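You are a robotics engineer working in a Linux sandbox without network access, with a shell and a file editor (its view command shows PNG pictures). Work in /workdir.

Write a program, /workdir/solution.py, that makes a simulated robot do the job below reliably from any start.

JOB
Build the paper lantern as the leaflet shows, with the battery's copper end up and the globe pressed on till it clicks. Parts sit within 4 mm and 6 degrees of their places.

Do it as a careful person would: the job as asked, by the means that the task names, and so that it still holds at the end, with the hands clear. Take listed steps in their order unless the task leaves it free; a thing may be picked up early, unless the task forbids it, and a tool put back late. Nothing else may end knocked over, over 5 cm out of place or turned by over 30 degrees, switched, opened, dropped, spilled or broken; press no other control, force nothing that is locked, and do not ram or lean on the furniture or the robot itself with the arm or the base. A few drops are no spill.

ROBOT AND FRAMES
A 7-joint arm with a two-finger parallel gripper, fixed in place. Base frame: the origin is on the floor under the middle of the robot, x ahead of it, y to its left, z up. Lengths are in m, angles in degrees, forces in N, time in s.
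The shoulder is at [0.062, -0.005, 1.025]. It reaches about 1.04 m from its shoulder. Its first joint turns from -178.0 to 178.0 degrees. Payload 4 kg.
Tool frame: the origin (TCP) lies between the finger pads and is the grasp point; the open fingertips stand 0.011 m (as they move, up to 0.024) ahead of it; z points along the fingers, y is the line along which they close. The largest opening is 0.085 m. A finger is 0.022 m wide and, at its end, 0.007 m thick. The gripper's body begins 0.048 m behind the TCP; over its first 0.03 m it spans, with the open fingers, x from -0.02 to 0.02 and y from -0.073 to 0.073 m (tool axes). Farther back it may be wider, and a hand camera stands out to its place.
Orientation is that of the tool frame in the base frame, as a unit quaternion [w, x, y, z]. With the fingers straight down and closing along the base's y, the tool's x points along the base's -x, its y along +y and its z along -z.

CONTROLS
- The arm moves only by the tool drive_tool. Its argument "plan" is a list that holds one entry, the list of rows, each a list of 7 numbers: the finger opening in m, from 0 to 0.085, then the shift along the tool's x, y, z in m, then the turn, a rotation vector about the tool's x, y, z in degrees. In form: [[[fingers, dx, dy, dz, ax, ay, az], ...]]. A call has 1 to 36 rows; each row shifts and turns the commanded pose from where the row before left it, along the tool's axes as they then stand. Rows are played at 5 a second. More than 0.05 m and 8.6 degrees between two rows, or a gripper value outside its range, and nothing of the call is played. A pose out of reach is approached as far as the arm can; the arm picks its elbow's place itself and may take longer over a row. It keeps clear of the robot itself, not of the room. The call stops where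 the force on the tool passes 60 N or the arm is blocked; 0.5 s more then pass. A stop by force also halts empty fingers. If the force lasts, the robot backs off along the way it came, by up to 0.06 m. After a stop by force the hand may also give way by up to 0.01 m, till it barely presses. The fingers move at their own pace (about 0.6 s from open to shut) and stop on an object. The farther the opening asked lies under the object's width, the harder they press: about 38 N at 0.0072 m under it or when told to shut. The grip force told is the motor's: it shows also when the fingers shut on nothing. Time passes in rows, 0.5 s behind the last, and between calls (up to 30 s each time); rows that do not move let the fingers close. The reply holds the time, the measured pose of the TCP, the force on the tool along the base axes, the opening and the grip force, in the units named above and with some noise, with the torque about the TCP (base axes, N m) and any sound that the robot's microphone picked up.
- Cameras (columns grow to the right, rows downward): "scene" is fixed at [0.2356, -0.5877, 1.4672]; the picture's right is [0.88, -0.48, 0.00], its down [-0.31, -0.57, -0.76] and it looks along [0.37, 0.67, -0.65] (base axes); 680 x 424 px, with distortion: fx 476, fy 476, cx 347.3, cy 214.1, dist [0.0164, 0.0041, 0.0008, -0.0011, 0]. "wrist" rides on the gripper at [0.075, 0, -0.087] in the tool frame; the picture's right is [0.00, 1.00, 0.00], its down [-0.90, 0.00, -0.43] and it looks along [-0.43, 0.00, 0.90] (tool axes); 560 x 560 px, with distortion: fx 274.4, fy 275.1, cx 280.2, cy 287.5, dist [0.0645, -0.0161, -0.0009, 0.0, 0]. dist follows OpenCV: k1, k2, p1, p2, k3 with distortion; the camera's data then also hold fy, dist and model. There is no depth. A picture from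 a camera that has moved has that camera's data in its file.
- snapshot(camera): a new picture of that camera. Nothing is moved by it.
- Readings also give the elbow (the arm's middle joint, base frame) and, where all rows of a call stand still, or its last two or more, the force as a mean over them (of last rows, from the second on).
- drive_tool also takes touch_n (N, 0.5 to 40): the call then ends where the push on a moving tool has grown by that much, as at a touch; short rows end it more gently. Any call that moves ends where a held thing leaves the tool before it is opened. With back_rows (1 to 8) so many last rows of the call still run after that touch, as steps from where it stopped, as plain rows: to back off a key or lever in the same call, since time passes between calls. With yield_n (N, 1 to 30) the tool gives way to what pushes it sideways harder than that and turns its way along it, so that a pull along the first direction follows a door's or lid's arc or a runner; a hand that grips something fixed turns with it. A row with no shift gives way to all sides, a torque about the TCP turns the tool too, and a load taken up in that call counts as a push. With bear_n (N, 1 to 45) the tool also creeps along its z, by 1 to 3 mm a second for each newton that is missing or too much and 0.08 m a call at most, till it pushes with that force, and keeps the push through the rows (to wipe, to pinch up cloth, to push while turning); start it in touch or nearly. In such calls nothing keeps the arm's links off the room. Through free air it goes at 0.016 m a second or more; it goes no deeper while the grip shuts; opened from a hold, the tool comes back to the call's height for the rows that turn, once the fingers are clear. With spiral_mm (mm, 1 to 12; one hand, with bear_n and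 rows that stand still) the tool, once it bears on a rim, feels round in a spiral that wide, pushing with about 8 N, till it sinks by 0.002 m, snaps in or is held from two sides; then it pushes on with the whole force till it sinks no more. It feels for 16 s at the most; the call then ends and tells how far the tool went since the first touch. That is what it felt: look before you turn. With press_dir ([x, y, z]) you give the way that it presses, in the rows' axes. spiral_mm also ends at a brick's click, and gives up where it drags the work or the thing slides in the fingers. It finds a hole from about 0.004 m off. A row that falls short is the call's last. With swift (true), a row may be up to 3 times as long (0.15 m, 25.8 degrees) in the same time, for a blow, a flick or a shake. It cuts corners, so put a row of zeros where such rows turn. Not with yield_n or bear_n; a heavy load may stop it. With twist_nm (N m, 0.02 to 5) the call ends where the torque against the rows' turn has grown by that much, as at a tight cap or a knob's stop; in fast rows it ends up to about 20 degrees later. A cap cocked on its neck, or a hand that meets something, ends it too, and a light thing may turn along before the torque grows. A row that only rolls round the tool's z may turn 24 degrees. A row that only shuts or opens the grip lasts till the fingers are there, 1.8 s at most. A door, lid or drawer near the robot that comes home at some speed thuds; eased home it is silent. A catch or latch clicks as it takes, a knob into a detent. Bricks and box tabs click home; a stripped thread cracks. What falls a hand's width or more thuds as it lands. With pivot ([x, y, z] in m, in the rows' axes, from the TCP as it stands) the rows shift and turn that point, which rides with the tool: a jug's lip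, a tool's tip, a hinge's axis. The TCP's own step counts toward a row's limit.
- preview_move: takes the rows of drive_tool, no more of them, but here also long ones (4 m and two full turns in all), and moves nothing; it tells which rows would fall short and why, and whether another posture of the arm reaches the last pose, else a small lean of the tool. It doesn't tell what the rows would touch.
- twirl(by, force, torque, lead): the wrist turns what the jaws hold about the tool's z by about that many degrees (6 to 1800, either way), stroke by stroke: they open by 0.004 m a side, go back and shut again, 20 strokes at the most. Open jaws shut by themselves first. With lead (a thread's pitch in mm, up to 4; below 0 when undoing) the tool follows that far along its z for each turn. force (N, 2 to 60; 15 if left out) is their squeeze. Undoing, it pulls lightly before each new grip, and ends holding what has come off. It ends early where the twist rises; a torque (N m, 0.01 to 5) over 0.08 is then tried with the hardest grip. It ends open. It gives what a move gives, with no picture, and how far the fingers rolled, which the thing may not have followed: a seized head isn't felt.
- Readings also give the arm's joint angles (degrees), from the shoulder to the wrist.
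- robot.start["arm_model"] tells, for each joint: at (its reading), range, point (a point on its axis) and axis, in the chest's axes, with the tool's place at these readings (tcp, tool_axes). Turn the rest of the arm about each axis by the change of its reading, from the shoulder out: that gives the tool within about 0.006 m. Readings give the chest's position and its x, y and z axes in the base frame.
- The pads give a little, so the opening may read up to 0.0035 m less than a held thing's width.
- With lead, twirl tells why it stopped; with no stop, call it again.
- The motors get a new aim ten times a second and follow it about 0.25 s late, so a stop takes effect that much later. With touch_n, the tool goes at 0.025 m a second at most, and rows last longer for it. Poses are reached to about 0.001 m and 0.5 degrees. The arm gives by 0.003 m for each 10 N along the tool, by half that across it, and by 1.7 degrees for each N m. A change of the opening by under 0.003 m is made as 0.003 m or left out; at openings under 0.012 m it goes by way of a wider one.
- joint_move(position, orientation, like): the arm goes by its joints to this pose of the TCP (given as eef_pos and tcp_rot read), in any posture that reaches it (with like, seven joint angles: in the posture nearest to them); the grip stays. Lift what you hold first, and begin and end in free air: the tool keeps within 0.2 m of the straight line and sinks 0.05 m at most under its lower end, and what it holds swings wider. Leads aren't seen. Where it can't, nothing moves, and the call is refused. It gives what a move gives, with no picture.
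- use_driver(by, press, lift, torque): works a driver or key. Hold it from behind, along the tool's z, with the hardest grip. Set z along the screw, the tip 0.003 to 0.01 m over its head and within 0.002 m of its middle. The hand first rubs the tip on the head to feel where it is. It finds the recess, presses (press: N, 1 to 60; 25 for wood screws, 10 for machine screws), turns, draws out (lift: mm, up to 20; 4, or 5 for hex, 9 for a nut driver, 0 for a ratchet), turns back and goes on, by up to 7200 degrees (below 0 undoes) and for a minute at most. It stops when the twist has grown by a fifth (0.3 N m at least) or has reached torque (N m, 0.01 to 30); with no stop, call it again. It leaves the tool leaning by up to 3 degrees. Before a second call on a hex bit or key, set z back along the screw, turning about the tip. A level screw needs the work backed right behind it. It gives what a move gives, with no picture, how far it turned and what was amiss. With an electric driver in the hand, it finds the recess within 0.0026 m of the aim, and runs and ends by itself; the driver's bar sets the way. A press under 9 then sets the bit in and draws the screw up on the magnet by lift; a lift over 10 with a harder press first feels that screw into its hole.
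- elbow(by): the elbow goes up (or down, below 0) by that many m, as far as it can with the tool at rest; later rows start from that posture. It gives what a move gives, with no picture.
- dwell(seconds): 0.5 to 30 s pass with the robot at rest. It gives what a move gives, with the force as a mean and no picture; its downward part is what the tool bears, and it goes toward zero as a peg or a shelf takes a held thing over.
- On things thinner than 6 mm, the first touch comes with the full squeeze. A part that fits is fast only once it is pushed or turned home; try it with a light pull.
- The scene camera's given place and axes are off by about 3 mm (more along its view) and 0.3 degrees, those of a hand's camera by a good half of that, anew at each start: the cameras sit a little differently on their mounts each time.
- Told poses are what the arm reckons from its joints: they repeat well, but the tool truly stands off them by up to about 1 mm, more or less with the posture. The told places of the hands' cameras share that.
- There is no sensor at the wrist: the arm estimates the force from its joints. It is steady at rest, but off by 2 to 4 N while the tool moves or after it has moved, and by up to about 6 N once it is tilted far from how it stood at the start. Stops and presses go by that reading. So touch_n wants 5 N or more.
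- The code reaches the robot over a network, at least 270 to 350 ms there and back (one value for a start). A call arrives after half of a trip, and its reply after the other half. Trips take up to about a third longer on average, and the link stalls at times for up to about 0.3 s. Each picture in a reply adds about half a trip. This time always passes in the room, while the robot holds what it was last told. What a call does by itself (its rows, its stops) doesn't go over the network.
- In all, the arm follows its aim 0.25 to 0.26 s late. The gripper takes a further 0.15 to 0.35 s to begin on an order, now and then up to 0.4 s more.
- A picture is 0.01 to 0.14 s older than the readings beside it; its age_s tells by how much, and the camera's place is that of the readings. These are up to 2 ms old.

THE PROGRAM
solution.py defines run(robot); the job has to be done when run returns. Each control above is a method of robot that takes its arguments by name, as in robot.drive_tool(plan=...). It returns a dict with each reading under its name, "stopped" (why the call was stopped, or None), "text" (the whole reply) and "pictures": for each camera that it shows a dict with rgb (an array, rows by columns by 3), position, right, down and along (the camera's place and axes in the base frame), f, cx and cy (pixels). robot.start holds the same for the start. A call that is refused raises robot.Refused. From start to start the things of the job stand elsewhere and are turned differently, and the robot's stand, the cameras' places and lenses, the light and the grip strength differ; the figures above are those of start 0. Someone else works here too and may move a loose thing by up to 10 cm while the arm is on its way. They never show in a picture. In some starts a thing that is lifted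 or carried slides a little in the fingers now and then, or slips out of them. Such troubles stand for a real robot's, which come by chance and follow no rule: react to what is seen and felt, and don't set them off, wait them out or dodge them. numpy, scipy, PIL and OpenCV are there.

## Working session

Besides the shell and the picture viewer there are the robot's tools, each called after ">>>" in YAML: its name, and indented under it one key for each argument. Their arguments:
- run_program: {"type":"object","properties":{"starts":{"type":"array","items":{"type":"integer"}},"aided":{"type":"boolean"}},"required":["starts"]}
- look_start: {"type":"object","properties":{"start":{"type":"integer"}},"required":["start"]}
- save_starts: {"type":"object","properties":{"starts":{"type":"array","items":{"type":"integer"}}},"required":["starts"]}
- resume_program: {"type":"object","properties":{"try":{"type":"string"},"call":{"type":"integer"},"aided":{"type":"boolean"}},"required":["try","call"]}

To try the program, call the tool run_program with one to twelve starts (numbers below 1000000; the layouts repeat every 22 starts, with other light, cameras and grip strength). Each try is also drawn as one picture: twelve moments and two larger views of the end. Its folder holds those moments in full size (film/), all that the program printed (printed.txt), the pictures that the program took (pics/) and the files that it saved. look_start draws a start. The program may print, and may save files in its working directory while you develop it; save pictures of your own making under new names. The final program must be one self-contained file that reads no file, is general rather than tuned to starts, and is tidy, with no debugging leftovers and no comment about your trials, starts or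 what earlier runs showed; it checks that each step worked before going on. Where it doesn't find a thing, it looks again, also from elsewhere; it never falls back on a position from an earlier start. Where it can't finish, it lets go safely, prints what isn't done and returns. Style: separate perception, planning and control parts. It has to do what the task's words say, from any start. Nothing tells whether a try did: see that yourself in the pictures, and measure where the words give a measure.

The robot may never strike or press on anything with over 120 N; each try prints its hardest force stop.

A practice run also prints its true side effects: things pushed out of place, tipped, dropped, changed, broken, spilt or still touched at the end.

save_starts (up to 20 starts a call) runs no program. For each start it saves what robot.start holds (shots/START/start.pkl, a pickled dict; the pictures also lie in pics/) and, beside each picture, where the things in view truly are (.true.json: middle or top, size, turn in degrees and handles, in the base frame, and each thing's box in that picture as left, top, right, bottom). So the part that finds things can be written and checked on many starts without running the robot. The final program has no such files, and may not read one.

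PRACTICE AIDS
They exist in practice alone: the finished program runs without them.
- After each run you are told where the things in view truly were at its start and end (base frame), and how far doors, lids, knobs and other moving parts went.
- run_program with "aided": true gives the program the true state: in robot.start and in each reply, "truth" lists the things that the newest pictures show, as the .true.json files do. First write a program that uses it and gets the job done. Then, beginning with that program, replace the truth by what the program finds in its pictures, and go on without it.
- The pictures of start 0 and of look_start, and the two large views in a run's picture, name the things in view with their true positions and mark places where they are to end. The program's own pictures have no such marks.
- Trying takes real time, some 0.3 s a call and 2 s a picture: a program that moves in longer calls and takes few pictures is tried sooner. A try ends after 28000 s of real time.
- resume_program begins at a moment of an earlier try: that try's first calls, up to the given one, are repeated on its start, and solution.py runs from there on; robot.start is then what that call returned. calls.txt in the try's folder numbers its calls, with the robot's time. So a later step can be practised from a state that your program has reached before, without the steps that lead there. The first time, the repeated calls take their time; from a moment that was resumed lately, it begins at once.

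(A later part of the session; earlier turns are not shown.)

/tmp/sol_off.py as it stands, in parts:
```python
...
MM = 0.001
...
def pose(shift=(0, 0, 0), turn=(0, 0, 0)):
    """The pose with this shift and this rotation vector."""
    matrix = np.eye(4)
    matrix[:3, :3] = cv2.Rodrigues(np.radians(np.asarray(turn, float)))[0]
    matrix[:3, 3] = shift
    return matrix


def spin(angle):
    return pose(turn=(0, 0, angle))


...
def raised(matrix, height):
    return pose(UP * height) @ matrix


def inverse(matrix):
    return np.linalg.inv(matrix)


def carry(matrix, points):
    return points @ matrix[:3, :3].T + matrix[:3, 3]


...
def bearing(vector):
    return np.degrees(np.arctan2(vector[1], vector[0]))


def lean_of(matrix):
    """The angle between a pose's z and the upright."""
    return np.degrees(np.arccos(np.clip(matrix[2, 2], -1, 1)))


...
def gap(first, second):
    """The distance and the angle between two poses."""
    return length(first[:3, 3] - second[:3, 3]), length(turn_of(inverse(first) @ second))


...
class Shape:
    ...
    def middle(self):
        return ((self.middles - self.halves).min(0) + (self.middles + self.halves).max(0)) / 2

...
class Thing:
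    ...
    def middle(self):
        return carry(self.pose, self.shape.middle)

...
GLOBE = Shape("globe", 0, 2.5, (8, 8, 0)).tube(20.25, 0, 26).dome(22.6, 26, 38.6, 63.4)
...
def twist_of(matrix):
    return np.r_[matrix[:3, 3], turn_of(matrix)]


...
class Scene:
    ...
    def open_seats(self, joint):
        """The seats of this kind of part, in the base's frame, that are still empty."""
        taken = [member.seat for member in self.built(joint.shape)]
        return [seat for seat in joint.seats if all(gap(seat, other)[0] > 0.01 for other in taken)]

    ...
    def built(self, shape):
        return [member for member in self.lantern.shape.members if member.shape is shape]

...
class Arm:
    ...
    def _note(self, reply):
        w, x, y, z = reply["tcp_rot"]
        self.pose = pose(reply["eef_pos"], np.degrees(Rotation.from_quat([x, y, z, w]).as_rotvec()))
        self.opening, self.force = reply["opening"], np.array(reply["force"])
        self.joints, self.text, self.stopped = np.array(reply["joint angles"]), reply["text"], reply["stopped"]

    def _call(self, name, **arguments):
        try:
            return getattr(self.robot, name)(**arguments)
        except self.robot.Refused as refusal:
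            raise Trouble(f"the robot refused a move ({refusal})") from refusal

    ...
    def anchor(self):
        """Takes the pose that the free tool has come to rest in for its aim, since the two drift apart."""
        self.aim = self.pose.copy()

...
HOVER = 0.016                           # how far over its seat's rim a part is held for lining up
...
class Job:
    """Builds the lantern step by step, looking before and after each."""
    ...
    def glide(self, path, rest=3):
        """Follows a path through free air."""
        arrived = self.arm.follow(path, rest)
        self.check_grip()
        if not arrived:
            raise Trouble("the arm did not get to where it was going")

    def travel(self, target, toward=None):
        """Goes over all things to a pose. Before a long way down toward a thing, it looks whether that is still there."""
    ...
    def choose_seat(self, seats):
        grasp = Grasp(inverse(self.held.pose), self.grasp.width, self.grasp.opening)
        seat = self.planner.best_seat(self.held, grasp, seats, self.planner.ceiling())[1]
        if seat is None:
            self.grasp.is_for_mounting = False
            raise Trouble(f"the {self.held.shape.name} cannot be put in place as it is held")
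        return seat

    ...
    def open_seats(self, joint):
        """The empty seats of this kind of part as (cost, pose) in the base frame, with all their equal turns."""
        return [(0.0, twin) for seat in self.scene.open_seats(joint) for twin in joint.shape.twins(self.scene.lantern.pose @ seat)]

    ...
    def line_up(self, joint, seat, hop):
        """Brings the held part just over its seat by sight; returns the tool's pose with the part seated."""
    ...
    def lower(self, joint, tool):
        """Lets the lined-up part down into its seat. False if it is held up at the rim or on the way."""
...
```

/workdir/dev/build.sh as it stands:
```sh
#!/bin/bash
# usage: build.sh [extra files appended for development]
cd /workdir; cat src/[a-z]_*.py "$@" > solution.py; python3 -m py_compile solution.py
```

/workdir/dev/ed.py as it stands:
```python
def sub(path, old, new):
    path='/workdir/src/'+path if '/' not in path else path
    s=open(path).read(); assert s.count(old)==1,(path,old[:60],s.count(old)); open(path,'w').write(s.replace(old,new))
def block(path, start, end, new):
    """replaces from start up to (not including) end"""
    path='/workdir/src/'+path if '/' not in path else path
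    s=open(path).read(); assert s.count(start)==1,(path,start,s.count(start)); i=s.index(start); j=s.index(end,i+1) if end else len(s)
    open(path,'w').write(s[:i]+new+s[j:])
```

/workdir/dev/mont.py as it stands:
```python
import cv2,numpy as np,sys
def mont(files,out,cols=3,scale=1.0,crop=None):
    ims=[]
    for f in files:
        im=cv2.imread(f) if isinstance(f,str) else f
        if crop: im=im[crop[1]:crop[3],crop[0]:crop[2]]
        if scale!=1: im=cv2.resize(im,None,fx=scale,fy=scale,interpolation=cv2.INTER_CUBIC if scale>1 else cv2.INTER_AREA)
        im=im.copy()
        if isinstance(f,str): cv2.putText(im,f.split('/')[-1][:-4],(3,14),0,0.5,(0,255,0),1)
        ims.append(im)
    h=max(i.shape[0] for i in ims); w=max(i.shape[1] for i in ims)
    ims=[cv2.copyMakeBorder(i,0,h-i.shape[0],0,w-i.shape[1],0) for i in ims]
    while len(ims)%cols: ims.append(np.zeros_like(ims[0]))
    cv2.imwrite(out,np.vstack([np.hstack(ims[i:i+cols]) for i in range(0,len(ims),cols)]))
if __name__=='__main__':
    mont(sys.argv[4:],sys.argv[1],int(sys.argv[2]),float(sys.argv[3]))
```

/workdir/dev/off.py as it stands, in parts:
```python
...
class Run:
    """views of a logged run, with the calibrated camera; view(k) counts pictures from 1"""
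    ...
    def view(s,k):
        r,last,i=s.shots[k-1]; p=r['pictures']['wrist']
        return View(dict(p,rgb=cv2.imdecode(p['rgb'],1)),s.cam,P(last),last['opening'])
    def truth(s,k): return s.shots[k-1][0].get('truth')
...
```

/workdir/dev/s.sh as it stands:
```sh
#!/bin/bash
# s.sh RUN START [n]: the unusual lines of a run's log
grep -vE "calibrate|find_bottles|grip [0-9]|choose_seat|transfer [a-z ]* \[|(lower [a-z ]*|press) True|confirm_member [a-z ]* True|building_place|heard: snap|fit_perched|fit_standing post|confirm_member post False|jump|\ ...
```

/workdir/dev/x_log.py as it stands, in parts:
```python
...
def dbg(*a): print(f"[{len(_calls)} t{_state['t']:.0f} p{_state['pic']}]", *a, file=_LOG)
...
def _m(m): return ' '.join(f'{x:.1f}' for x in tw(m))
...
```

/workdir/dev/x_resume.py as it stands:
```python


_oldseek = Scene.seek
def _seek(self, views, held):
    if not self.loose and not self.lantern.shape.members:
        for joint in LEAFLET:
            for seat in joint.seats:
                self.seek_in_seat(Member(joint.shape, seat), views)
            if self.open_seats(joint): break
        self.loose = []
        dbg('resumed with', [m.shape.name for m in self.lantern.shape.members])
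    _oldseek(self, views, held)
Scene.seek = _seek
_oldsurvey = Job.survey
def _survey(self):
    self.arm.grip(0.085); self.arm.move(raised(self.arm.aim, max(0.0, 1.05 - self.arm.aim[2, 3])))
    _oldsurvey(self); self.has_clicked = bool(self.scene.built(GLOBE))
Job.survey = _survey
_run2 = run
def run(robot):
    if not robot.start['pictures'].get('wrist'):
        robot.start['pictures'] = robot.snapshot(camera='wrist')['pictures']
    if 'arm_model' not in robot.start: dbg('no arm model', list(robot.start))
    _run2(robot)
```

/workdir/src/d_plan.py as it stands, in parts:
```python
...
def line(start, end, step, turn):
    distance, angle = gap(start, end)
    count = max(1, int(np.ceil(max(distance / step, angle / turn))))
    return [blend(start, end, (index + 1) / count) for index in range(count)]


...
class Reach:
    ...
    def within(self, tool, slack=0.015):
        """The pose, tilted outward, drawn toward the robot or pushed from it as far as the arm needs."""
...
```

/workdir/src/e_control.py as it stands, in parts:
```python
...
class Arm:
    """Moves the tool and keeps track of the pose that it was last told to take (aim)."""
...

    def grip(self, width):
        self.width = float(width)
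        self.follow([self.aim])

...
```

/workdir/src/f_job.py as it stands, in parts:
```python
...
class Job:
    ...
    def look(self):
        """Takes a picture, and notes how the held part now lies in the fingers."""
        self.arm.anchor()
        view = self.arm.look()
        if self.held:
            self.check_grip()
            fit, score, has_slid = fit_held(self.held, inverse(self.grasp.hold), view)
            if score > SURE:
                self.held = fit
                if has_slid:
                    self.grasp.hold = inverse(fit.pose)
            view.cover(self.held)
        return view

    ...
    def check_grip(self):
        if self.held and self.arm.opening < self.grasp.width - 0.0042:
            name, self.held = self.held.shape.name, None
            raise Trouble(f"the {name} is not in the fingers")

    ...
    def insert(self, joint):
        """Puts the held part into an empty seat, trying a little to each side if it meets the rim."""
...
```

```bash
cd /workdir; sed -i 's/|jump|/|jump|transfer globe NONE|fit_resting globe 0.[6-9]|/' dev/s.sh; for s in 41 42 43 44 45 46; do echo "== $s"; dev/s.sh 021 $s 22 120; done
```

```text
== 41
[129 t323 p42] lower globe False at -0.4 -0.2 -7.1 -0.1 0.0 -0.1 F [-1.2 -0.6  7. ] 
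[133 t332 p43] lower globe False at 0.4 -0.3 -7.0 -0.1 -0.2 0.3 F [-1.4  0.6  4.7] 
[137 t341 p44] lower globe False at 0.1 -0.6 -7.2 -0.0 0.2 -0.2 F [-2.3 -0.6  5.2] 
[141 t349 p45] lower globe False at -0.1 0.1 -7.1 -0.1 -0.3 0.2 F [-1.3 -0.2 -0.4] 
[145 t358 p46] lower globe False at -0.5 -0.2 -7.8 -0.2 0.1 0.2 F [-1.  -0.6 -0.2] 
[149 t366 p47] lower globe False at 0.1 0.0 -7.5 -0.1 -0.0 -0.2 F [-0.2  0.4  0.6] 
[153 t375 p48] lower globe False at -0.4 -0.5 -6.8 -0.1 0.0 -0.2 F [-1.8  1.   4.5] 
[157 t384 p49] lower globe False at -0.5 0.2 -6.7 0.0 -0.1 0.3 F [-1.7 -0.3  0.3] 
[161 t392 p50] lower globe False at -0.5 -0.1 -7.1 0.1 0.2 -0.2 F [-2.2 -0.5  6.8] 
[165 t401 p51] lower globe False at -0.6 -0.5 -6.7 -0.4 -0.1 0.1 F [-1.6  1.   3.5] 
[169 t409 p52] lower globe False at 0.2 0.1 -6.7 0.2 -0.0 -0.2 F [-2.5 -0.4  4.6] 
[173 t418 p53] lower globe False at -0.2 0.2 -6.9 0.0 0.1 -0.2 F [-0.4  0.5 -0.6] 
== 42
[152 t385 p50] lower globe False at 0.2 -0.1 -6.8 0.3 -0.2 0.2 F [-2.5 -0.5  7.2] 
[174 t430 p52]    stop: stopped in row 4: the held thing left the tool; the commanded pose is now the measured one z 0.8
[272 t633 p80] fit_held post 0.73 by -0.2 -0.1 2.8 0.0 0.2 -0.0 SLID 
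== 43
[90 t240 p31] fit_held globe 0.72 by 1.4 -0.6 -1.4 -1.1 0.3 -0.0 SLID 
[127 t324 p41] fit_resting base 0.59 moved 2.1 -0.4 0.0 -0.0 0.0 -0.2 
[146 t362 p43]    stop: stopped in row 3: the held thing left the tool; the commanded pose is now the measured one z 0.8
[242 t556 p71] fit_held post 0.72 by 0.6 -0.5 1.5 -0.1 0.4 0.0 SLID 
[262 t596 p75] fit_held panel 0.79 by 2.2 -0.6 0.3 -0.0 0.0 -0.0 SLID 
[281 t640 p79] fit_held panel 0.99 by 1.3 -0.1 2.2 -0.0 0.1 -0.1 SLID 
[314 t716 p86] fit_standing panel 0.73 moved 0.5 -0.1 -0.0 1.8 -0.0 0.1 
[341 t773 p93] fit_held top frame 0.69 by 0.4 -0.6 -1.5 0.1 0.1 0.0 SLID 
== 44
[110 t280 p36] fit_resting base 0.74 moved -1.3 0.2 0.2 -0.0 -0.0 -0.0 
[130 t327 p42] lower globe False at -0.1 0.3 -6.8 -0.2 0.0 0.1 F [-1.   1.2  7.4] 
[134 t335 p43] lower globe False at 0.4 -0.2 -6.9 0.1 -0.0 0.1 F [-0.9  1.8  3.5] 
[138 t343 p44] lower globe False at -0.0 0.3 -6.6 -0.0 0.1 0.1 F [-0.7  2.1  2. ] 
[142 t351 p45] lower globe False at -0.5 0.0 -6.7 0.1 -0.1 -0.3 F [-1.3 -0.3  7. ] 
[146 t359 p46] lower globe False at -0.5 0.7 -6.6 -0.4 -0.2 0.1 F [-0.9 -0.4  8.4] 
[150 t368 p47] lower globe False at 0.2 1.1 -6.7 -0.0 0.1 -0.3 F [-1.9  1.8  8.6] 
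[154 t376 p48] lower globe False at -0.1 0.7 -6.5 -0.3 -0.4 0.4 F [-1.7  0.6  1.6] 
[158 t384 p49] lower globe False at -0.3 -0.6 -6.9 -0.2 -0.1 -0.1 F [-1.7  1.6  3.3] 
[162 t392 p50] lower globe False at -0.4 0.2 -6.7 -0.0 0.2 -0.1 F [-2.2  1.1  5.9] 
[166 t400 p51] lower globe False at 0.4 0.6 -6.6 -0.1 -0.3 0.3 F [-1.1  0.4  8.2] 
== 45
[251 t572 p73] fit_standing panel 0.77 moved 0.8 -1.1 -0.0 -0.6 0.0 -0.1 
[338 t768 p93] fit_held top frame 0.71 by 0.2 0.1 6.9 0.0 0.4 -0.0 SLID 
== 46
[93 t238 p31] fit_held globe 0.40 by -0.1 -0.6 0.1 -1.2 -0.1 -0.0 
[158 t397 p50] lower globe False at -0.2 0.2 -6.6 -0.0 -0.0 0.2 F [-1.   1.6  0.4] 
[162 t405 p51] lower globe False at -0.3 -0.2 -7.1 -0.0 -0.0 -0.2 F [0.8 0.4 1.1] 
[299 t689 p85] fit_held panel 0.89 by -0.1 0.0 4.7 -0.0 -0.0 0.0 SLID 
[404 t920 p111] fit_held lid 0.80 by -0.2 0.0 -0.9 -0.0 0.0 -4.5 SLID 
```

```bash
cd /workdir && cat > dev/t30.py <<'EOF'
exec(open('/workdir/dev/off.py').read())
import re
for name in sys.argv[1:]:
    R=Run(name); log=open(R.dir+'/dbg.txt').read()
    ent=re.findall(r'p(\d+)\] lower globe (\w+)',log)
    held={h[0]:h for h in R.d['held']}
    print(name)
    for k,ok in ent:
        k=int(k); tr={t['name']:t for t in R.truth(k)}
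        v=R.view(k); h=held[k]; g=v.tool@h[3]
        G=tr.get('lamp globe'); H=tr.get('lamp holder') or tr.get('lantern base')
        if k==int(ent[0][0]): print(G)
        hd=spin(bearing(v.tool[:,1])+90)[:3,:3]
        est_mid=carry(g,GLOBE.middle)-R.bias
        print(k,ok,'true globe-holder',((np.array(G['centre'])-H['centre'])@hd*1e3)[:2].round(1),'est-true globe',((est_mid-G['centre'])@hd*1e3).round(1),'est tilt',(g[:3,2]@hd*57.3)[:2].round(1),'tool tilt',round(180-lean_of(v.tool)))
EOF
python3 dev/t30.py 021_start41 021_start44 020_start35
```

```text
021_start41
{'name': 'lamp globe', 'centre': [0.616, 0.081, 0.847], 'size': [0.045, 0.045, 0.063], 'yaw': 67.0, 'tilt': 0, 'foot_top_z': [0.816, 0.879]}
42 False true globe-holder [1. 1.] est-true globe [-0.4 -0.8  0.2] est tilt [-0.  -0.1] tool tilt 0
43 False true globe-holder [0. 1.] est-true globe [-0.4 -0.8  0.1] est tilt [-0. -0.] tool tilt 0
44 False true globe-holder [0. 1.] est-true globe [ 0.4 -0.1  0.6] est tilt [0.2 0.1] tool tilt 0
45 False true globe-holder [0. 0.] est-true globe [ 0.3 -0.3 -0.1] est tilt [-0.2 -0.1] tool tilt 0
46 False true globe-holder [-1.  0.] est-true globe [0.3 0.2 0.9] est tilt [0.2 0.6] tool tilt 0
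47 False true globe-holder [-1.  1.] est-true globe [ 0.5 -0.3  0.8] est tilt [0.  0.1] tool tilt 0
48 False true globe-holder [-0. -1.] est-true globe [-0.2 -0.1 -0.6] est tilt [ 0.1 -0.7] tool tilt 0
49 False true globe-holder [0. 0.] est-true globe [-0.6 -0.2 -0.3] est tilt [-0.  -0.1] tool tilt 0
50 False true globe-holder [ 1. -0.] est-true globe [ 0.3 -0.9  0.6] est tilt [-0.1 -0.1] tool tilt 0
51 False true globe-holder [-2.   0.1] est-true globe [ 0.2 -0.2  0.1] est tilt [ 0.1 -0.1] tool tilt 0
52 False true globe-holder [1. 1.] est-true globe [-0.1 -0.4 -0. ] est tilt [-0.   0.3] tool tilt 1
53 False true globe-holder [-1.  0.] est-true globe [ 0.3 -0.8 -0.3] est tilt [-0.1 -0.1] tool tilt 0
54 True true globe-holder [-1.  1.] est-true globe [ 0.1 -0.5 -0.4] est tilt [-0.  -0.1] tool tilt 0
021_start44
{'name': 'lamp globe', 'centre': [0.618, 0.03, 0.847], 'size': [0.045, 0.045, 0.063], 'yaw': -108.0, 'tilt': 0, 'foot_top_z': [0.815, 0.878]}
42 False true globe-holder [ 1.  -0.2] est-true globe [-0.5  0.  -1.1] est tilt [-0.1  0.1] tool tilt 0
43 False true globe-holder [-0.2 -1. ] est-true globe [-0.4  0.8 -0.3] est tilt [-0.1 -0.1] tool tilt 0
44 False true globe-holder [ 1.  -0.2] est-true globe [-0.4  0.5 -0.1] est tilt [-0.2  0.1] tool tilt 0
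45 False true globe-holder [ 2.  -0.3] est-true globe [-0.5  0.6 -0. ] est tilt [-0.1  0. ] tool tilt 0
46 False true globe-holder [-0.8  1.2] est-true globe [-0.5  0.1 -0.3] est tilt [ 0.  -0.4] tool tilt 0
47 False true globe-holder [0.3 2. ] est-true globe [-0.6 -0.5 -0.6] est tilt [0.1 0.2] tool tilt 0
48 False true globe-holder [ 0.8 -1.2] est-true globe [-0.5  0.2 -0.7] est tilt [-0.2 -0. ] tool tilt 0
49 False true globe-holder [ 0.8 -1.1] est-true globe [ 0.1  0.5 -0.7] est tilt [0.  0.1] tool tilt 0
50 False true globe-holder [2.1 0.7] est-true globe [-0.6 -0.2 -0.2] est tilt [0.4 0.2] tool tilt 0
51 False true globe-holder [-1.   0.2] est-true globe [-0.4  0.  -0.8] est tilt [ 0.  -0.1] tool tilt 0
52 True true globe-holder [2.1 0.7] est-true globe [-0.5  0.5 -0.3] est tilt [ 0.1 -0.1] tool tilt 0
020_start35
{'name': 'lamp globe', 'centre': [0.62, 0.076, 0.846], 'size': [0.045, 0.045, 0.063], 'yaw': -50.0, 'tilt': 0, 'foot_top_z': [0.814, 0.878]}
50 False true globe-holder [1.  0.1] est-true globe [ 0.1 -0.5 -0. ] est tilt [-0.3  0. ] tool tilt 1
51 False true globe-holder [-0.1  1. ] est-true globe [-0.3 -0.5 -0.1] est tilt [-0.3  0.1] tool tilt 0
52 False true globe-holder [-1.1  0.9] est-true globe [ 0.6 -0.5  0.2] est tilt [0.5 0.1] tool tilt 0
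53 False true globe-holder [0.9 1.1] est-true globe [-0.2 -0.8  0.2] est tilt [ 0.1 -0.1] tool tilt 0
54 False true globe-holder [-1.1  0.9] est-true globe [ 0.  -0.4  0.9] est tilt [0.4 0. ] tool tilt 0
55 False true globe-holder [-1.1  0.9] est-true globe [ 0.  -0.2  0.1] est tilt [0.4 0.2] tool tilt 1
56 True true globe-holder [0. 0.] est-true globe [-0.5 -0.5 -0.2] est tilt [-0.1  0.4] tool tilt 1
```

```bash
cd /workdir && grep -l "spiral" runs/*/calls.txt | head; grep -n "transfer\|building_place\|grip " runs/021_start41/dbg.txt | sed -n 1,16p | cut -c1-120; sed -n '112,122p' runs/021_start41/calls.txt | cut -c1-110
cat > dev/x_spiral.py <<'EOF'


def _insert(self, joint):
    arm, lantern = self.arm, self.scene.lantern
    seat = inverse(lantern.pose) @ self.choose_seat(self.open_seats(joint))
    self.travel(raised(lantern.pose @ seat @ inverse(self.held.pose), joint.depth + HOVER), lantern)
    for hop, wide in [((1.5, 0), 3), ((-1.5, 0), 3), ((0, 1.5), 3), ((0, -1.5), 3), ((1, 1), 2), ((-1, -1), 2), ((-1, 1), 2), ((1, -1), 2), ((0, 0), 2), ((0, 0), 2)]:
        tool = self.line_up(joint, seat, np.array(hop) * MM)
        if not self.lower(joint, tool):
            t0 = _state['t']
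            arm._note(arm._call('drive_tool', plan=[[[arm.width, 0, 0, 0, 0, 0, 0]] * 2], bear_n=8, spiral_mm=wide))
            dbg('SPIRAL', hop, wide, _m(inverse(tool) @ arm.pose), arm.force, f"{_state['t'] - t0:.1f}s", arm.stopped, '|', arm.text[:330].replace('\n', ' '))
            arm.anchor()
        self.glide(line(arm.aim, self.reach.within(raised(tool, joint.depth + HOVER)), 0.005, 6))
    raise SystemError
Job.insert = _insert
EOF
dev/build.sh dev/x_log.py dev/x_resume.py dev/x_spiral.py
```

```text
7:[22 t58 p10] transfer holder [0.478, 0.059, 0.786] head 30 tilt 0 
8:[31 t106 p13] grip 38.7 
12:[46 t135 p17] transfer battery [0.54, -0.058, 0.8] head 0 tilt 0 
13:[55 t152 p20] grip 25.2 
17:[74 t192 p26] building_place [0.663, 0.081, 0.74] by [-49.98   1.4   -0.     0.    -0.     0.  ] span 0.559 
18:[74 t192 p26] transfer globe [0.477, -0.011, 0.77] head 33 tilt 35 (14s)
19:[83 t215 p29] grip 44.4 
21:[94 t243 p32] building_place [0.663, 0.081, 0.74] by [-49.98   1.4   -0.     0.    -0.     0.  ] span 0.559 
22:[94 t243 p32] transfer holder [0.663, 0.082, 0.794] head 2 tilt 0 
24:[106 t273 p35] grip 38.7 
25:[110 t280 p36] transfer globe [0.491, -0.07, 0.79] head 255 tilt 0 
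27:[121 t305 p39] grip 44.4 
48:[199 t472 p58] transfer post [0.459, 0.235, 0.891] head 85 tilt 0 
49:[206 t484 p60] grip 18.0 
56:[224 t523 p65] transfer post [0.464, 0.279, 0.891] head 84 tilt 0 
57:[231 t535 p67] grip 18.0 
112 286.1 s drive_tool
113 289.1 s joint_move
114 294.0 s drive_tool
115 294.4 s snapshot
116 297.4 s drive_tool
117 297.8 s snapshot
118 299.4 s drive_tool
119 302.3 s drive_tool
120 302.7 s snapshot
121 305.0 s drive_tool
122 307.2 s drive_tool
```

>>> resume_program:
  try: "021_start41"
  call: 110
  aided: true

```text
start 41: the program ran to its end; ended at 561 s after 88 calls; force stops 0; side effects: andon globe is still touched; picture: runs/022_start41/film.png
truly, at the start (base frame, m): lantern base middle [0.662, 0.082, 0.753], turned -88.0 degrees; lamp holder middle [0.477, 0.06, 0.765], turned 120.0 degrees; battery middle [0.539, -0.058, 0.765], turned -53.0 degrees; grooved post middle [0.471, 0.367, 0.821], turned 84.0 degrees; paper panel middle [0.619, 0.368, 0.811], turned -6.0 degrees; grooved post middle [0.467, 0.323, 0.821], turned 174.0 degrees; paper panel middle [0.615, 0.33, 0.811], turned -6.0 degrees; grooved post middle [0.463, 0.279, 0.821], turned 84.0 degrees; paper panel middle [0.611, 0.28, 0.811], turned -6.0 degrees; grooved post middle [0.459, 0.235, 0.821], turned 174.0 degrees; paper panel middle [0.606, 0.237, 0.811], turned -6.0 degrees; top frame middle [0.674, -0.143, 0.75], turned -82.0 degrees; lantern lid middle [0.493, -0.212, 0.755], turned -20.0 degrees; lamp globe middle [0.464, -0.019, 0.763], turned -2.0 degrees; pink conditioner bottle middle [0.48, -0.345, 0.798], turned -96.0 degrees; blue shampoo bottle middle [0.565, -0.39, 0.798], turned -85.0 degrees
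truly, at the end (base frame, m): lantern base middle [0.615, 0.082, 0.753], turned -88.0 degrees; lamp holder middle [0.615, 0.082, 0.773], turned 92.0 degrees; battery middle [0.614, 0.082, 0.791], turned -51.0 degrees; grooved post middle [0.471, 0.367, 0.821], turned 84.0 degrees; paper panel middle [0.619, 0.368, 0.811], turned -6.0 degrees; grooved post middle [0.467, 0.323, 0.821], turned 174.0 degrees; paper panel middle [0.615, 0.33, 0.811], turned -6.0 degrees; grooved post middle [0.463, 0.279, 0.821], turned 84.0 degrees; paper panel middle [0.611, 0.28, 0.811], turned -6.0 degrees; grooved post middle [0.459, 0.235, 0.821], turned 174.0 degrees; paper panel middle [0.606, 0.237, 0.811], turned -6.0 degrees; top frame middle [0.674, -0.143, 0.75], turned -82.0 degrees; lantern lid middle [0.493, -0.212, 0.755], turned -20.0 degrees; lamp globe middle [0.615, 0.081, 0.847], turned -38.0 degrees; panel stand middle [0.613, 0.305, 0.753], turned -96.0 degrees; lantern leaflet middle [0.9, 0.06, 0.873], turned -96.0 degrees
  File "solution.py", line 1768, in run
    job.build()
    ~~~~~~~~~^^
  File "solution.py", line 1743, in build
    self.persist(joint)
    ~~~~~~~~~~~~^^^^^^^
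  File "solution.py", line 1730, in persist
    self.mount(joint)
    ~~~~~~~~~~^^^^^^^
  File "solution.py", line 1710, in mount
    seat = self.insert(joint)
  File "solution.py", line 1896, in _insert
    raise SystemError
SystemError
```

```bash
cd /workdir && grep -E "SPIRAL|lower globe|TROUBLE|fit_resting base" runs/022_start41/dbg.txt | cut -c1-420
```

```text
[41 t407 p16] lower globe False at 0.4 -0.6 -7.0 -0.0 -0.1 0.0 F [-2.4  0.6  4.1] 
[42 t414 p16] SPIRAL (1.5, 0) 3 0.0 1.7 -2.3 1.5 0.4 0.5 [-0.3 -0.5  2.2] 6.8s stopped in row 2: it sank and bears again, or is held from two sides; the commanded pose is now the measured one | t: 413.6 eef_pos: [0.6135, 0.0799, 0.8467] tcp_rot: [-0.008, 0.716, -0.698, 0.01] force: [-0.3, -0.5, 2.2] mean force: [-1.51, 0.09, 6.67] moment: [0.09, -0.11, -0.05] opening: 0.0447 grasp_force: 30.6 joint angles: [18.9, 44.
[46 t422 p17] lower globe False at -0.6 -0.7 -7.4 -0.0 0.1 0.0 F [-1.5 -0.6  4.9] 
[47 t428 p17] SPIRAL (-1.5, 0) 3 2.4 -1.2 -1.3 0.3 -1.4 -0.5 [-0.2  0.1  0. ] 6.0s stopped in row 2: it sank and bears again, or is held from two sides; the commanded pose is now the measured one | t: 428.2 eef_pos: [0.6162, 0.0809, 0.8457] tcp_rot: [-0.011, 0.722, -0.691, -0.007] force: [-0.2, 0.1, 0.0] mean force: [-0.76, 0.16, 5.94] moment: [0.09, 0.0, 0.12] opening: 0.0447 grasp_force: 31.2 joint angles: [17.2, 4
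[52 t440 p18] lower globe True at 0.2 0.0 -1.5 -0.0 -0.4 0.3 F [-0.2 -1.   0.7] (3s)
[56 t448 p19] lower globe False at -0.5 -0.3 -6.9 0.1 -0.0 0.3 F [-2.4 -0.6  4.6] 
[57 t466 p19] SPIRAL (0, -1.5) 3 -1.8 0.2 -1.3 0.9 1.1 1.1 [-0.5  0.4  1.8] 17.3s stopped in row 2: it sank and bears again, or is held from two sides; the commanded pose is now the measured one | t: 465.5 eef_pos: [0.6135, 0.0834, 0.8457] tcp_rot: [-0.002, 0.712, -0.702, 0.01] force: [-0.5, 0.4, 1.8] mean force: [-0.53, -0.01, 6.4] moment: [0.06, -0.12, 0.1] opening: 0.0447 grasp_force: 30.5 joint angles: [19.9, 44.
[61 t474 p20] lower globe False at -0.2 -0.1 -6.8 0.3 0.0 0.4 F [-0.6  0.8  0.4] 
[62 t482 p20] SPIRAL (1, 1) 2 -3.2 1.4 -1.3 0.1 0.3 0.4 [-0.4 -0.8  0.3] 7.3s stopped in row 2: it sank and bears again, or is held from two sides; the commanded pose is now the measured one | t: 481.6 eef_pos: [0.6144, 0.0838, 0.8456] tcp_rot: [0.001, 0.717, -0.697, 0.002] force: [-0.4, -0.8, 0.3] mean force: [-0.81, 0.01, 6.11] moment: [0.01, -0.25, 0.2] opening: 0.0447 grasp_force: 30.3 joint angles: [19.2, 45.3, 
[66 t490 p21] lower globe False at -0.2 -0.5 -6.4 0.0 0.1 -0.3 F [-0.2  0.9  4.7] 
[67 t502 p21] SPIRAL (-1, -1) 2 1.4 0.2 -0.9 0.2 0.2 -1.4 [-1.1  0.   0. ] 11.6s stopped in row 2: it sank and bears again, or is held from two sides; the commanded pose is now the measured one | t: 501.9 eef_pos: [0.6135, 0.0814, 0.8453] tcp_rot: [-0.002, 0.727, -0.686, 0.001] force: [-1.1, 0.0, 0.0] mean force: [-0.73, 0.49, 6.83] moment: [-0.02, -0.26, 0.13] opening: 0.0447 grasp_force: 30.8 joint angles: [18.6, 4
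[71 t511 p22] lower globe False at -0.5 -0.1 -6.6 -0.2 0.1 0.0 F [-2.   1.   4.4] 
[72 t516 p22] SPIRAL (-1, 1) 2 2.6 1.0 -1.0 0.6 -0.7 0.0 [-0.4  1.3  0.2] 5.4s stopped in row 2: it sank and bears again, or is held from two sides; the commanded pose is now the measured one | t: 516.0 eef_pos: [0.6147, 0.0801, 0.8453] tcp_rot: [-0.008, 0.719, -0.695, -0.002] force: [-0.4, 1.3, 0.2] mean force: [-2.31, 1.34, 5.83] moment: [-0.13, -0.1, -0.04] opening: 0.0447 grasp_force: 30.9 joint angles: [18.1, 44
[76 t525 p23] lower globe False at -0.0 -0.8 -6.1 -0.0 0.3 -0.1 F [-1.9 -0.7  4.6] 
[77 t530 p23] SPIRAL (1, -1) 2 -2.5 -1.7 -0.6 -0.2 1.7 -0.1 [-1.5 -0.6 -0.1] 5.1s stopped in row 2: it sank and bears again, or is held from two sides; the commanded pose is now the measured one | t: 530.2 eef_pos: [0.6155, 0.0832, 0.845] tcp_rot: [0.012, 0.72, -0.694, 0.009] force: [-1.5, -0.6, -0.1] mean force: [-2.1, -0.9, 5.93] moment: [0.01, -0.18, 0.08] opening: 0.0447 grasp_force: 30.3 joint angles: [20.3, 45.
[81 t539 p24] lower globe False at -0.0 -0.3 -6.3 0.2 -0.0 0.4 F [-1.4  0.1  4.8] 
[82 t543 p24] SPIRAL (0, 0) 2 1.2 -0.2 -0.9 -0.4 -0.3 0.4 [-1.2  1.2  1. ] 4.1s stopped in row 2: it sank and bears again, or is held from two sides; the commanded pose is now the measured one | t: 543.2 eef_pos: [0.6149, 0.0805, 0.8453] tcp_rot: [0.001, 0.717, -0.697, -0.005] force: [-1.2, 1.2, 1.0] mean force: [-1.92, 0.81, 6.3] moment: [-0.11, -0.19, 0.04] opening: 0.0447 grasp_force: 30.2 joint angles: [18.4, 45.
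[86 t552 p25] lower globe False at -0.5 -0.8 -6.4 0.2 -0.2 0.2 F [-1.6 -0.2  4.1] 
[87 t558 p25] SPIRAL (0, 0) 2 -1.2 1.2 -0.7 1.1 -0.1 0.2 [-0.7 -0.7  0.4] 6.1s stopped in row 2: it sank and bears again, or is held from two sides; the commanded pose is now the measured one | t: 557.9 eef_pos: [0.6135, 0.0824, 0.8451] tcp_rot: [-0.007, 0.718, -0.696, 0.005] force: [-0.7, -0.7, 0.4] mean force: [-0.75, 0.0, 5.91] moment: [0.01, -0.24, 0.08] opening: 0.0447 grasp_force: 30.2 joint angles: [19.1, 44.6
```

```bash
cd /workdir && cat > /tmp/e3.py <<'EOF'
import sys; sys.path.insert(0,'/workdir/dev')
from ed import *
sub('e_control.py','''    def grip(self, width):''','''    def feel_round(self):
        """Bears down on a rim and feels round in a small spiral till the held thing sinks in."""
        self._note(self._call("drive_tool", plan=[[[self.width] + [0.0] * 6] * 2], bear_n=8, spiral_mm=3,
                              press_dir=(-self.aim[2, :3]).tolist()))
        self.anchor()

    def grip(self, width):''')
sub('f_job.py','''        self.check_grip()
        return arm.pose[2, 3] - tool[2, 3] < min(0.007 + joint.depth / 20, joint.depth - 0.0035)
''','''        self.check_grip()
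        highest = tool[2, 3] + min(0.007 + joint.depth / 20, joint.depth - 0.0035)
        if joint.shape is GLOBE and arm.pose[2, 3] > highest:       # its collar fits closer than the eye can tell
            arm.feel_round()
            self.check_grip()
        return arm.pose[2, 3] < highest
''')
EOF
python3 /tmp/e3.py
cat > dev/x_drop.py <<'EOF'


import os
_DROPS = {}
_oldfollow = Arm.follow
def _follow(self, path, rest=0, **options):
    job = _state.get('job')
    if job and job.held and self.width == 0 and not options and job.grasp.is_for_mounting:
        name = job.held.shape.name; key = (name, len(job.scene.built(job.held.shape)))
        if key in _DROPS:
            path = [step for a, b in zip([self.aim, *path], path) for step in line(a, b, 0.045, 8)]
            for i, step in enumerate(path):
                _DROPS[key] -= gap(([self.aim] + path)[0] if i == 0 else path[i - 1], step)[0]
                if _DROPS[key] < 0:
                    del _DROPS[key]; part = [self.aim] + path[:i + 4]
                    rows = [[0.0 if k < i else max(0.013, job.grasp.width + 0.004), *map(float, twist_of(inverse(a) @ b))] for k, (a, b) in enumerate(zip(part, part[1:]))][:36]
                    self._note(self._call('drive_tool', plan=[rows])); self.anchor(); _oldfollow(self, [self.aim]); dbg('DROPPED', key, self.pose[:3, 3])
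                    _state['dropped'] = name
                    return False
    return _oldfollow(self, path, rest, **options)
Arm.follow = _follow
_oldjob = Job.__init__
def _job(self, robot):
    _oldjob(self, robot); _state['job'] = self
    rng = np.random.default_rng(int(robot.start['pictures']['wrist']['rgb'].sum()))
    for name, count, low, high in _PLAN:
        _DROPS[name, int(rng.integers(count))] = rng.uniform(low, high)
    dbg('drops', _DROPS)
Job.__init__ = _job
_oldstock = Job.take_stock
def _stock(self, views=None):
    _oldstock(self, views)
    name = _state.pop('dropped', None)
    if name:
        tr = {}
        for c in _calls[-40:]:
            if c[0] == 'snapshot':
                for t in c[2].get('truth') or []:
                    if name.split()[-1] in t['name'] and 'stand' not in t['name']: tr[tuple(np.round(t['centre'], 2))] = (t['centre'], t['tilt'])
        dbg('TRUTH', list(tr.values())); dbg('FOUND', [(p.middle.round(3).tolist(), round(lean_of(p.pose))) for p in self.scene.loose if p.shape.name == name])
Job.take_stock = _stock
EOF
echo '_PLAN = [("battery", 1, 0.04, 0.25), ("post", 4, 0.04, 0.3)]' > dev/x_plan.py
dev/build.sh dev/x_log.py dev/x_plan.py dev/x_drop.py
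```

```text
(no output)
```

>>> run_program:
  starts: [47,48,49,50,52,53]
  aided: true

```text
start 47: the program ran to its end; ended at 691 s after 269 calls; force stops 0; side effects: andon globe on the floor; picture: runs/023_start47/film.png
truly, at the start (base frame, m): lantern base middle [0.741, 0.011, 0.753], turned 165.0 degrees; lamp holder middle [0.56, 0.107, 0.765], turned 136.0 degrees; battery middle [0.592, -0.115, 0.765], turned -160.0 degrees; grooved post middle [0.597, 0.321, 0.821], turned 99.0 degrees; paper panel middle [0.734, 0.328, 0.811], turned -3.0 degrees; grooved post middle [0.604, 0.277, 0.821], turned -171.0 degrees; paper panel middle [0.732, 0.29, 0.811], turned -3.0 degrees; grooved post middle [0.611, 0.234, 0.821], turned 99.0 degrees; paper panel middle [0.73, 0.24, 0.811], turned -3.0 degrees; grooved post middle [0.618, 0.19, 0.821], turned -171.0 degrees; paper panel middle [0.727, 0.196, 0.811], turned -3.0 degrees; top frame middle [0.712, -0.265, 0.75], turned -15.0 degrees; lantern lid middle [0.539, -0.257, 0.755], turned 173.0 degrees; lamp globe middle [0.578, 0.026, 0.763], turned 55.0 degrees; post stand middle [0.608, 0.255, 0.754], turned -81.0 degrees; panel stand middle [0.731, 0.265, 0.753], turned -93.0 degrees
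truly, at the end (base frame, m): lantern base middle [0.741, 0.012, 0.753], turned 165.0 degrees; lamp holder middle [0.741, 0.012, 0.773], turned 75.0 degrees; battery middle [0.742, 0.012, 0.791], turned -72.0 degrees; grooved post middle [0.597, 0.321, 0.821], turned 99.0 degrees; paper panel middle [0.734, 0.328, 0.811], turned -3.0 degrees; grooved post middle [0.604, 0.277, 0.821], turned -171.0 degrees; paper panel middle [0.732, 0.29, 0.811], turned -3.0 degrees; grooved post middle [0.611, 0.234, 0.821], turned 99.0 degrees; paper panel middle [0.73, 0.24, 0.811], turned -3.0 degrees; grooved post middle [0.618, 0.19, 0.821], turned -171.0 degrees; paper panel middle [0.727, 0.196, 0.811], turned -3.0 degrees; top frame middle [0.712, -0.265, 0.75], turned -15.0 degrees; lantern lid middle [0.539, -0.257, 0.755], turned 173.0 degrees; lamp globe middle [0.255, 0.058, 0.022], turned 17.0 degrees; post stand middle [0.608, 0.255, 0.754], turned -81.0 degrees
Not finished, since the globe is not to be found. Not in place: globe, post, post, post, post, panel, panel, panel, panel, top frame, lid.

start 48: the program ran to its end; ended at 1073 s after 356 calls; force stops 0; side effects: none; picture: runs/023_start48/film.png
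truly, at the start (base frame, m): lantern base middle [0.601, 0.1, 0.753], turned -92.0 degrees; lamp holder middle [0.428, 0.179, 0.765], turned -102.0 degrees; battery middle [0.484, 0.115, 0.765], turned 145.0 degrees; grooved post middle [0.415, 0.378, 0.821], turned 82.0 degrees; paper panel middle [0.542, 0.381, 0.811], turned -3.0 degrees; grooved post middle [0.409, 0.334, 0.821], turned 172.0 degrees; paper panel middle [0.54, 0.343, 0.811], turned -3.0 degrees; grooved post middle [0.403, 0.29, 0.821], turned 82.0 degrees; paper panel middle [0.537, 0.293, 0.811], turned -3.0 degrees; grooved post middle [0.397, 0.247, 0.821], turned 172.0 degrees; paper panel middle [0.534, 0.249, 0.811], turned -3.0 degrees; top frame middle [0.595, -0.081, 0.75], turned 92.0 degrees; lantern lid middle [0.431, -0.136, 0.755], turned 99.0 degrees; lamp globe middle [0.408, 0.023, 0.763], turned 153.0 degrees; post stand middle [0.406, 0.312, 0.754], turned -98.0 degrees; panel stand middle [0.538, 0.318, 0.753], turned -93.0 degrees
truly, at the end (base frame, m): lantern base middle [0.601, 0.1, 0.753], turned -92.0 degrees; lamp holder middle [0.601, 0.1, 0.773], turned 88.0 degrees; battery middle [0.496, 0.111, 0.753], turned 88.0 degrees; paper panel middle [0.542, 0.381, 0.811], turned -3.0 degrees; grooved post middle [0.654, 0.043, 0.823], turned 87.0 degrees; paper panel middle [0.54, 0.343, 0.811], turned -3.0 degrees; grooved post middle [0.544, 0.047, 0.823], turned -2.0 degrees; paper panel middle [0.537, 0.293, 0.811], turned -3.0 degrees; grooved post middle [0.659, 0.153, 0.823], turned 177.0 degrees; paper panel middle [0.534, 0.249, 0.811], turned -3.0 degrees; top frame middle [0.595, -0.081, 0.75], turned 92.0 degrees; lantern lid middle [0.431, -0.136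, 0.755], turned 99.0 degrees; lamp globe middle [0.601, 0.1, 0.824], turned 79.0 degrees; post stand middle [0.406, 0.312, 0.754], turned -98.0 degrees; panel stand middle [0.538, 0.318, 0.753], turned -93.0 degrees
Not finished, since the post is not to be found. Not in place: post, panel, panel, panel, panel, top frame, lid.

start 49: the program ran to its end; ended at 1199 s after 402 calls; force stops 0; side effects: none; picture: runs/023_start49/film.png
truly, at the start (base frame, m): lantern base middle [0.698, 0.193, 0.753], turned -15.0 degrees; lamp holder middle [0.743, 0.03, 0.765], turned -143.0 degrees; battery middle [0.569, 0.273, 0.765], turned 48.0 degrees; grooved post middle [0.455, 0.425, 0.821], turned 106.0 degrees; paper panel middle [0.642, 0.472, 0.811], turned -7.0 degrees; grooved post middle [0.467, 0.383, 0.821], turned -164.0 degrees; paper panel middle [0.637, 0.435, 0.811], turned -7.0 degrees; grooved post middle [0.48, 0.34, 0.821], turned 106.0 degrees; paper panel middle [0.631, 0.385, 0.811], turned -7.0 degrees; grooved post middle [0.492, 0.298, 0.821], turned -164.0 degrees; paper panel middle [0.625, 0.342, 0.811], turned -7.0 degrees; top frame middle [0.739, -0.119, 0.75], turned -172.0 degrees; lantern lid middle [0.565, -0.05, 0.755], turned 89.0 degrees; lamp globe middle [0.543, 0.125, 0.763], turned -28.0 degrees; post stand middle [0.473, 0.362, 0.754], turned -74.0 degrees; panel stand middle [0.634, 0.41, 0.753], turned -97.0 degrees
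truly, at the end (base frame, m): lantern base middle [0.602, 0.155, 0.753], turned -16.0 degrees; lamp holder middle [0.603, 0.155, 0.773], turned 164.0 degrees; battery middle [0.521, 0.247, 0.753], turned 64.0 degrees; grooved post middle [0.64, 0.087, 0.823], turned 74.0 degrees; grooved post middle [0.671, 0.192, 0.823], turned 164.0 degrees; paper panel middle [0.637, 0.435, 0.811], turned -7.0 degrees; grooved post middle [0.534, 0.117, 0.823], turned -16.0 degrees; paper panel middle [0.631, 0.385, 0.811], turned -7.0 degrees; grooved post middle [0.561, 0.315, 0.776], turned 16.0 degrees; paper panel middle [0.626, 0.35, 0.811], turned -7.0 degrees; top frame middle [0.739, -0.119, 0.75], turned -172.0 degrees; lantern lid middle [0.565, -0.05, 0.755], turned 89.0 degrees; lamp globe middle [0.603, 0.155, 0.824], turned 28.0 degrees; pink conditioner bottle middle [0.48, -0.245, 0.798], turned -96.0 degrees
Not finished, since the post is not to be found. Not in place: post, panel, panel, panel, panel, top frame, lid.

start 50: the program ran to its end; ended at 2336 s after 1120 calls; force stops 0; side effects: none; picture: runs/023_start50/film.png
truly, at the start (base frame, m): lantern base middle [0.703, -0.061, 0.753], turned 76.0 degrees; lamp holder middle [0.787, 0.086, 0.765], turned -106.0 degrees; battery middle [0.514, -0.031, 0.765], turned 64.0 degrees; grooved post middle [0.535, 0.25, 0.821], turned 77.0 degrees; paper panel middle [0.661, 0.271, 0.811], turned 6.0 degrees; grooved post middle [0.525, 0.207, 0.821], turned 167.0 degrees; paper panel middle [0.665, 0.233, 0.811], turned 6.0 degrees; grooved post middle [0.515, 0.164, 0.821], turned 77.0 degrees; paper panel middle [0.67, 0.183, 0.811], turned 6.0 degrees; grooved post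 middle [0.506, 0.121, 0.821], turned 167.0 degrees; paper panel middle [0.674, 0.14, 0.811], turned 6.0 degrees; top frame middle [0.718, -0.327, 0.75], turned -142.0 degrees; lantern lid middle [0.52, -0.142, 0.755], turned 179.0 degrees; lamp globe middle [0.55, 0.04, 0.763], turned -15.0 degrees; post stand middle [0.52, 0.186, 0.754], turned -103.0 degrees; panel stand middle [0.667, 0.208, 0.753], turned -84.0 degrees
truly, at the end (base frame, m): lantern base middle [0.627, 0.014, 0.753], turned 76.0 degrees; lamp holder middle [0.627, 0.014, 0.773], turned 165.0 degrees; grooved post middle [0.519, -0.262, 0.815], turned 0.0 degrees; paper panel middle [0.661, 0.271, 0.811], turned 6.0 degrees; grooved post middle [0.667, -0.053, 0.823], turned 76.0 degrees; paper panel middle [0.665, 0.233, 0.811], turned 6.0 degrees; grooved post middle [0.706, 0.052, 0.775], turned 81.0 degrees; paper panel middle [0.67, 0.183, 0.811], turned 6.0 degrees; grooved post middle [0.56, -0.026, 0.823], turned -15.0 degrees; paper panel middle [0.674, 0.14, 0.811], turned 6.0 degrees; top frame middle [0.718, -0.327, 0.75], turned -142.0 degrees; lantern lid middle [0.52, -0.142, 0.755], turned 179.0 degrees; lamp globe middle [0.627, 0.014, 0.824], turned -157.0 degrees; post stand middle [0.52, 0.187, 0.754], turned -103.0 degrees; panel stand middle [0.667, 0.208, 0.753], turned -84.0 degrees
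Not finished, since the post does not go in. Not in place: post, post, panel, panel, panel, panel, top frame, lid.

start 52: the program ran to its end; ended at 1177 s after 419 calls; force stops 0; side effects: none; picture: runs/023_start52/film.png
truly, at the start (base frame, m): lantern base middle [0.669, 0.153, 0.753], turned -1.0 degrees; lamp holder middle [0.5, 0.145, 0.765], turned 152.0 degrees; battery middle [0.579, 0.033, 0.765], turned -175.0 degrees; grooved post middle [0.502, 0.379, 0.821], turned 75.0 degrees; paper panel middle [0.692, 0.427, 0.811], turned -5.0 degrees; grooved post middle [0.491, 0.337, 0.821], turned 165.0 degrees; paper panel middle [0.689, 0.39, 0.811], turned -5.0 degrees; grooved post middle [0.48, 0.294, 0.821], turned 75.0 degrees; paper panel middle [0.684, 0.339, 0.811], turned -5.0 degrees; grooved post middle [0.469, 0.252, 0.821], turned 165.0 degrees; paper panel middle [0.681, 0.296, 0.811], turned -5.0 degrees; top frame middle [0.766, -0.143, 0.75], turned 76.0 degrees; lantern lid middle [0.587, -0.142, 0.755], turned 22.0 degrees; lamp globe middle [0.474, -0.02, 0.763], turned 33.0 degrees; pink conditioner bottle middle [0.48, -0.295, 0.798], turned -96.0 degrees; blue shampoo bottle middle [0.565, -0.34, 0.798], turned -85.0 degrees
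truly, at the end (base frame, m): lantern base middle [0.614, 0.125, 0.753], turned -1.0 degrees; lamp holder middle [0.614, 0.125, 0.773], turned 89.0 degrees; grooved post middle [0.551, 0.402, 0.749], turned 13.0 degrees; paper panel middle [0.692, 0.427, 0.811], turned -5.0 degrees; grooved post middle [0.668, 0.069, 0.823], turned 89.0 degrees; paper panel middle [0.689, 0.39, 0.811], turned -5.0 degrees; grooved post middle [0.558, 0.07, 0.823], turned -1.0 degrees; paper panel middle [0.684, 0.339, 0.811], turned -5.0 degrees; grooved post middle [0.67, 0.179, 0.823], turned 179.0 degrees; paper panel middle [0.681, 0.296, 0.811], turned -5.0 degrees; top frame middle [0.766, -0.143, 0.75], turned 76.0 degrees; lantern lid middle [0.587, -0.142, 0.755], turned 22.0 degrees; lamp globe middle [0.614, 0.125, 0.824], turned -55.0 degrees; post stand middle [0.485, 0.315, 0.754], turned -104.0 degrees
Not finished, since the post is not to be found. Not in place: post, panel, panel, panel, panel, top frame, lid.

start 53: the program ran to its end; ended at 894 s after 360 calls; force stops 0; side effects: none; picture: runs/023_start53/film.png
truly, at the start (base frame, m): lantern base middle [0.642, 0.128, 0.753], turned 164.0 degrees; lamp holder middle [0.452, 0.065, 0.765], turned 7.0 degrees; battery middle [0.38, 0.046, 0.765], turned 12.0 degrees; grooved post middle [0.411, 0.423, 0.821], turned 87.0 degrees; paper panel middle [0.544, 0.43, 0.811], turned 3.0 degrees; grooved post middle [0.409, 0.379, 0.821], turned 177.0 degrees; paper panel middle [0.546, 0.393, 0.811], turned 3.0 degrees; grooved post middle [0.406, 0.335, 0.821], turned 87.0 degrees; paper panel middle [0.548, 0.342, 0.811], turned 3.0 degrees; grooved post middle [0.404,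 0.291, 0.821], turned 177.0 degrees; paper panel middle [0.55, 0.298, 0.811], turned 3.0 degrees; top frame middle [0.646, -0.073, 0.75], turned -93.0 degrees; lantern lid middle [0.447, -0.187, 0.755], turned -7.0 degrees; lamp globe middle [0.477, 0.165, 0.763], turned -140.0 degrees; pink conditioner bottle middle [0.43, -0.295, 0.798], turned -96.0 degrees; blue shampoo bottle middle [0.515, -0.34, 0.798], turned -85.0 degrees
truly, at the end (base frame, m): lantern base middle [0.607, 0.137, 0.753], turned 164.0 degrees; lamp holder middle [0.607, 0.137, 0.773], turned 74.0 degrees; grooved post middle [0.411, 0.423, 0.821], turned 87.0 degrees; paper panel middle [0.544, 0.43, 0.811], turned 3.0 degrees; grooved post middle [0.409, 0.379, 0.821], turned 177.0 degrees; paper panel middle [0.546, 0.393, 0.811], turned 3.0 degrees; grooved post middle [0.644, 0.069, 0.823], turned 74.0 degrees; paper panel middle [0.548, 0.342, 0.811], turned 3.0 degrees; grooved post middle [0.454, 0.353, 0.749], turned -178.0 degrees; paper panel middle [0.55, 0.298, 0.811], turned 3.0 degrees; top frame middle [0.646, -0.073, 0.75], turned -93.0 degrees; lantern lid middle [0.447, -0.187, 0.755], turned -7.0 degrees; lamp globe middle [0.607, 0.137, 0.824], turned 66.0 degrees
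Not finished, since there is no way to stand the post up. Not in place: post, post, post, panel, panel, panel, panel, top frame, lid.
```

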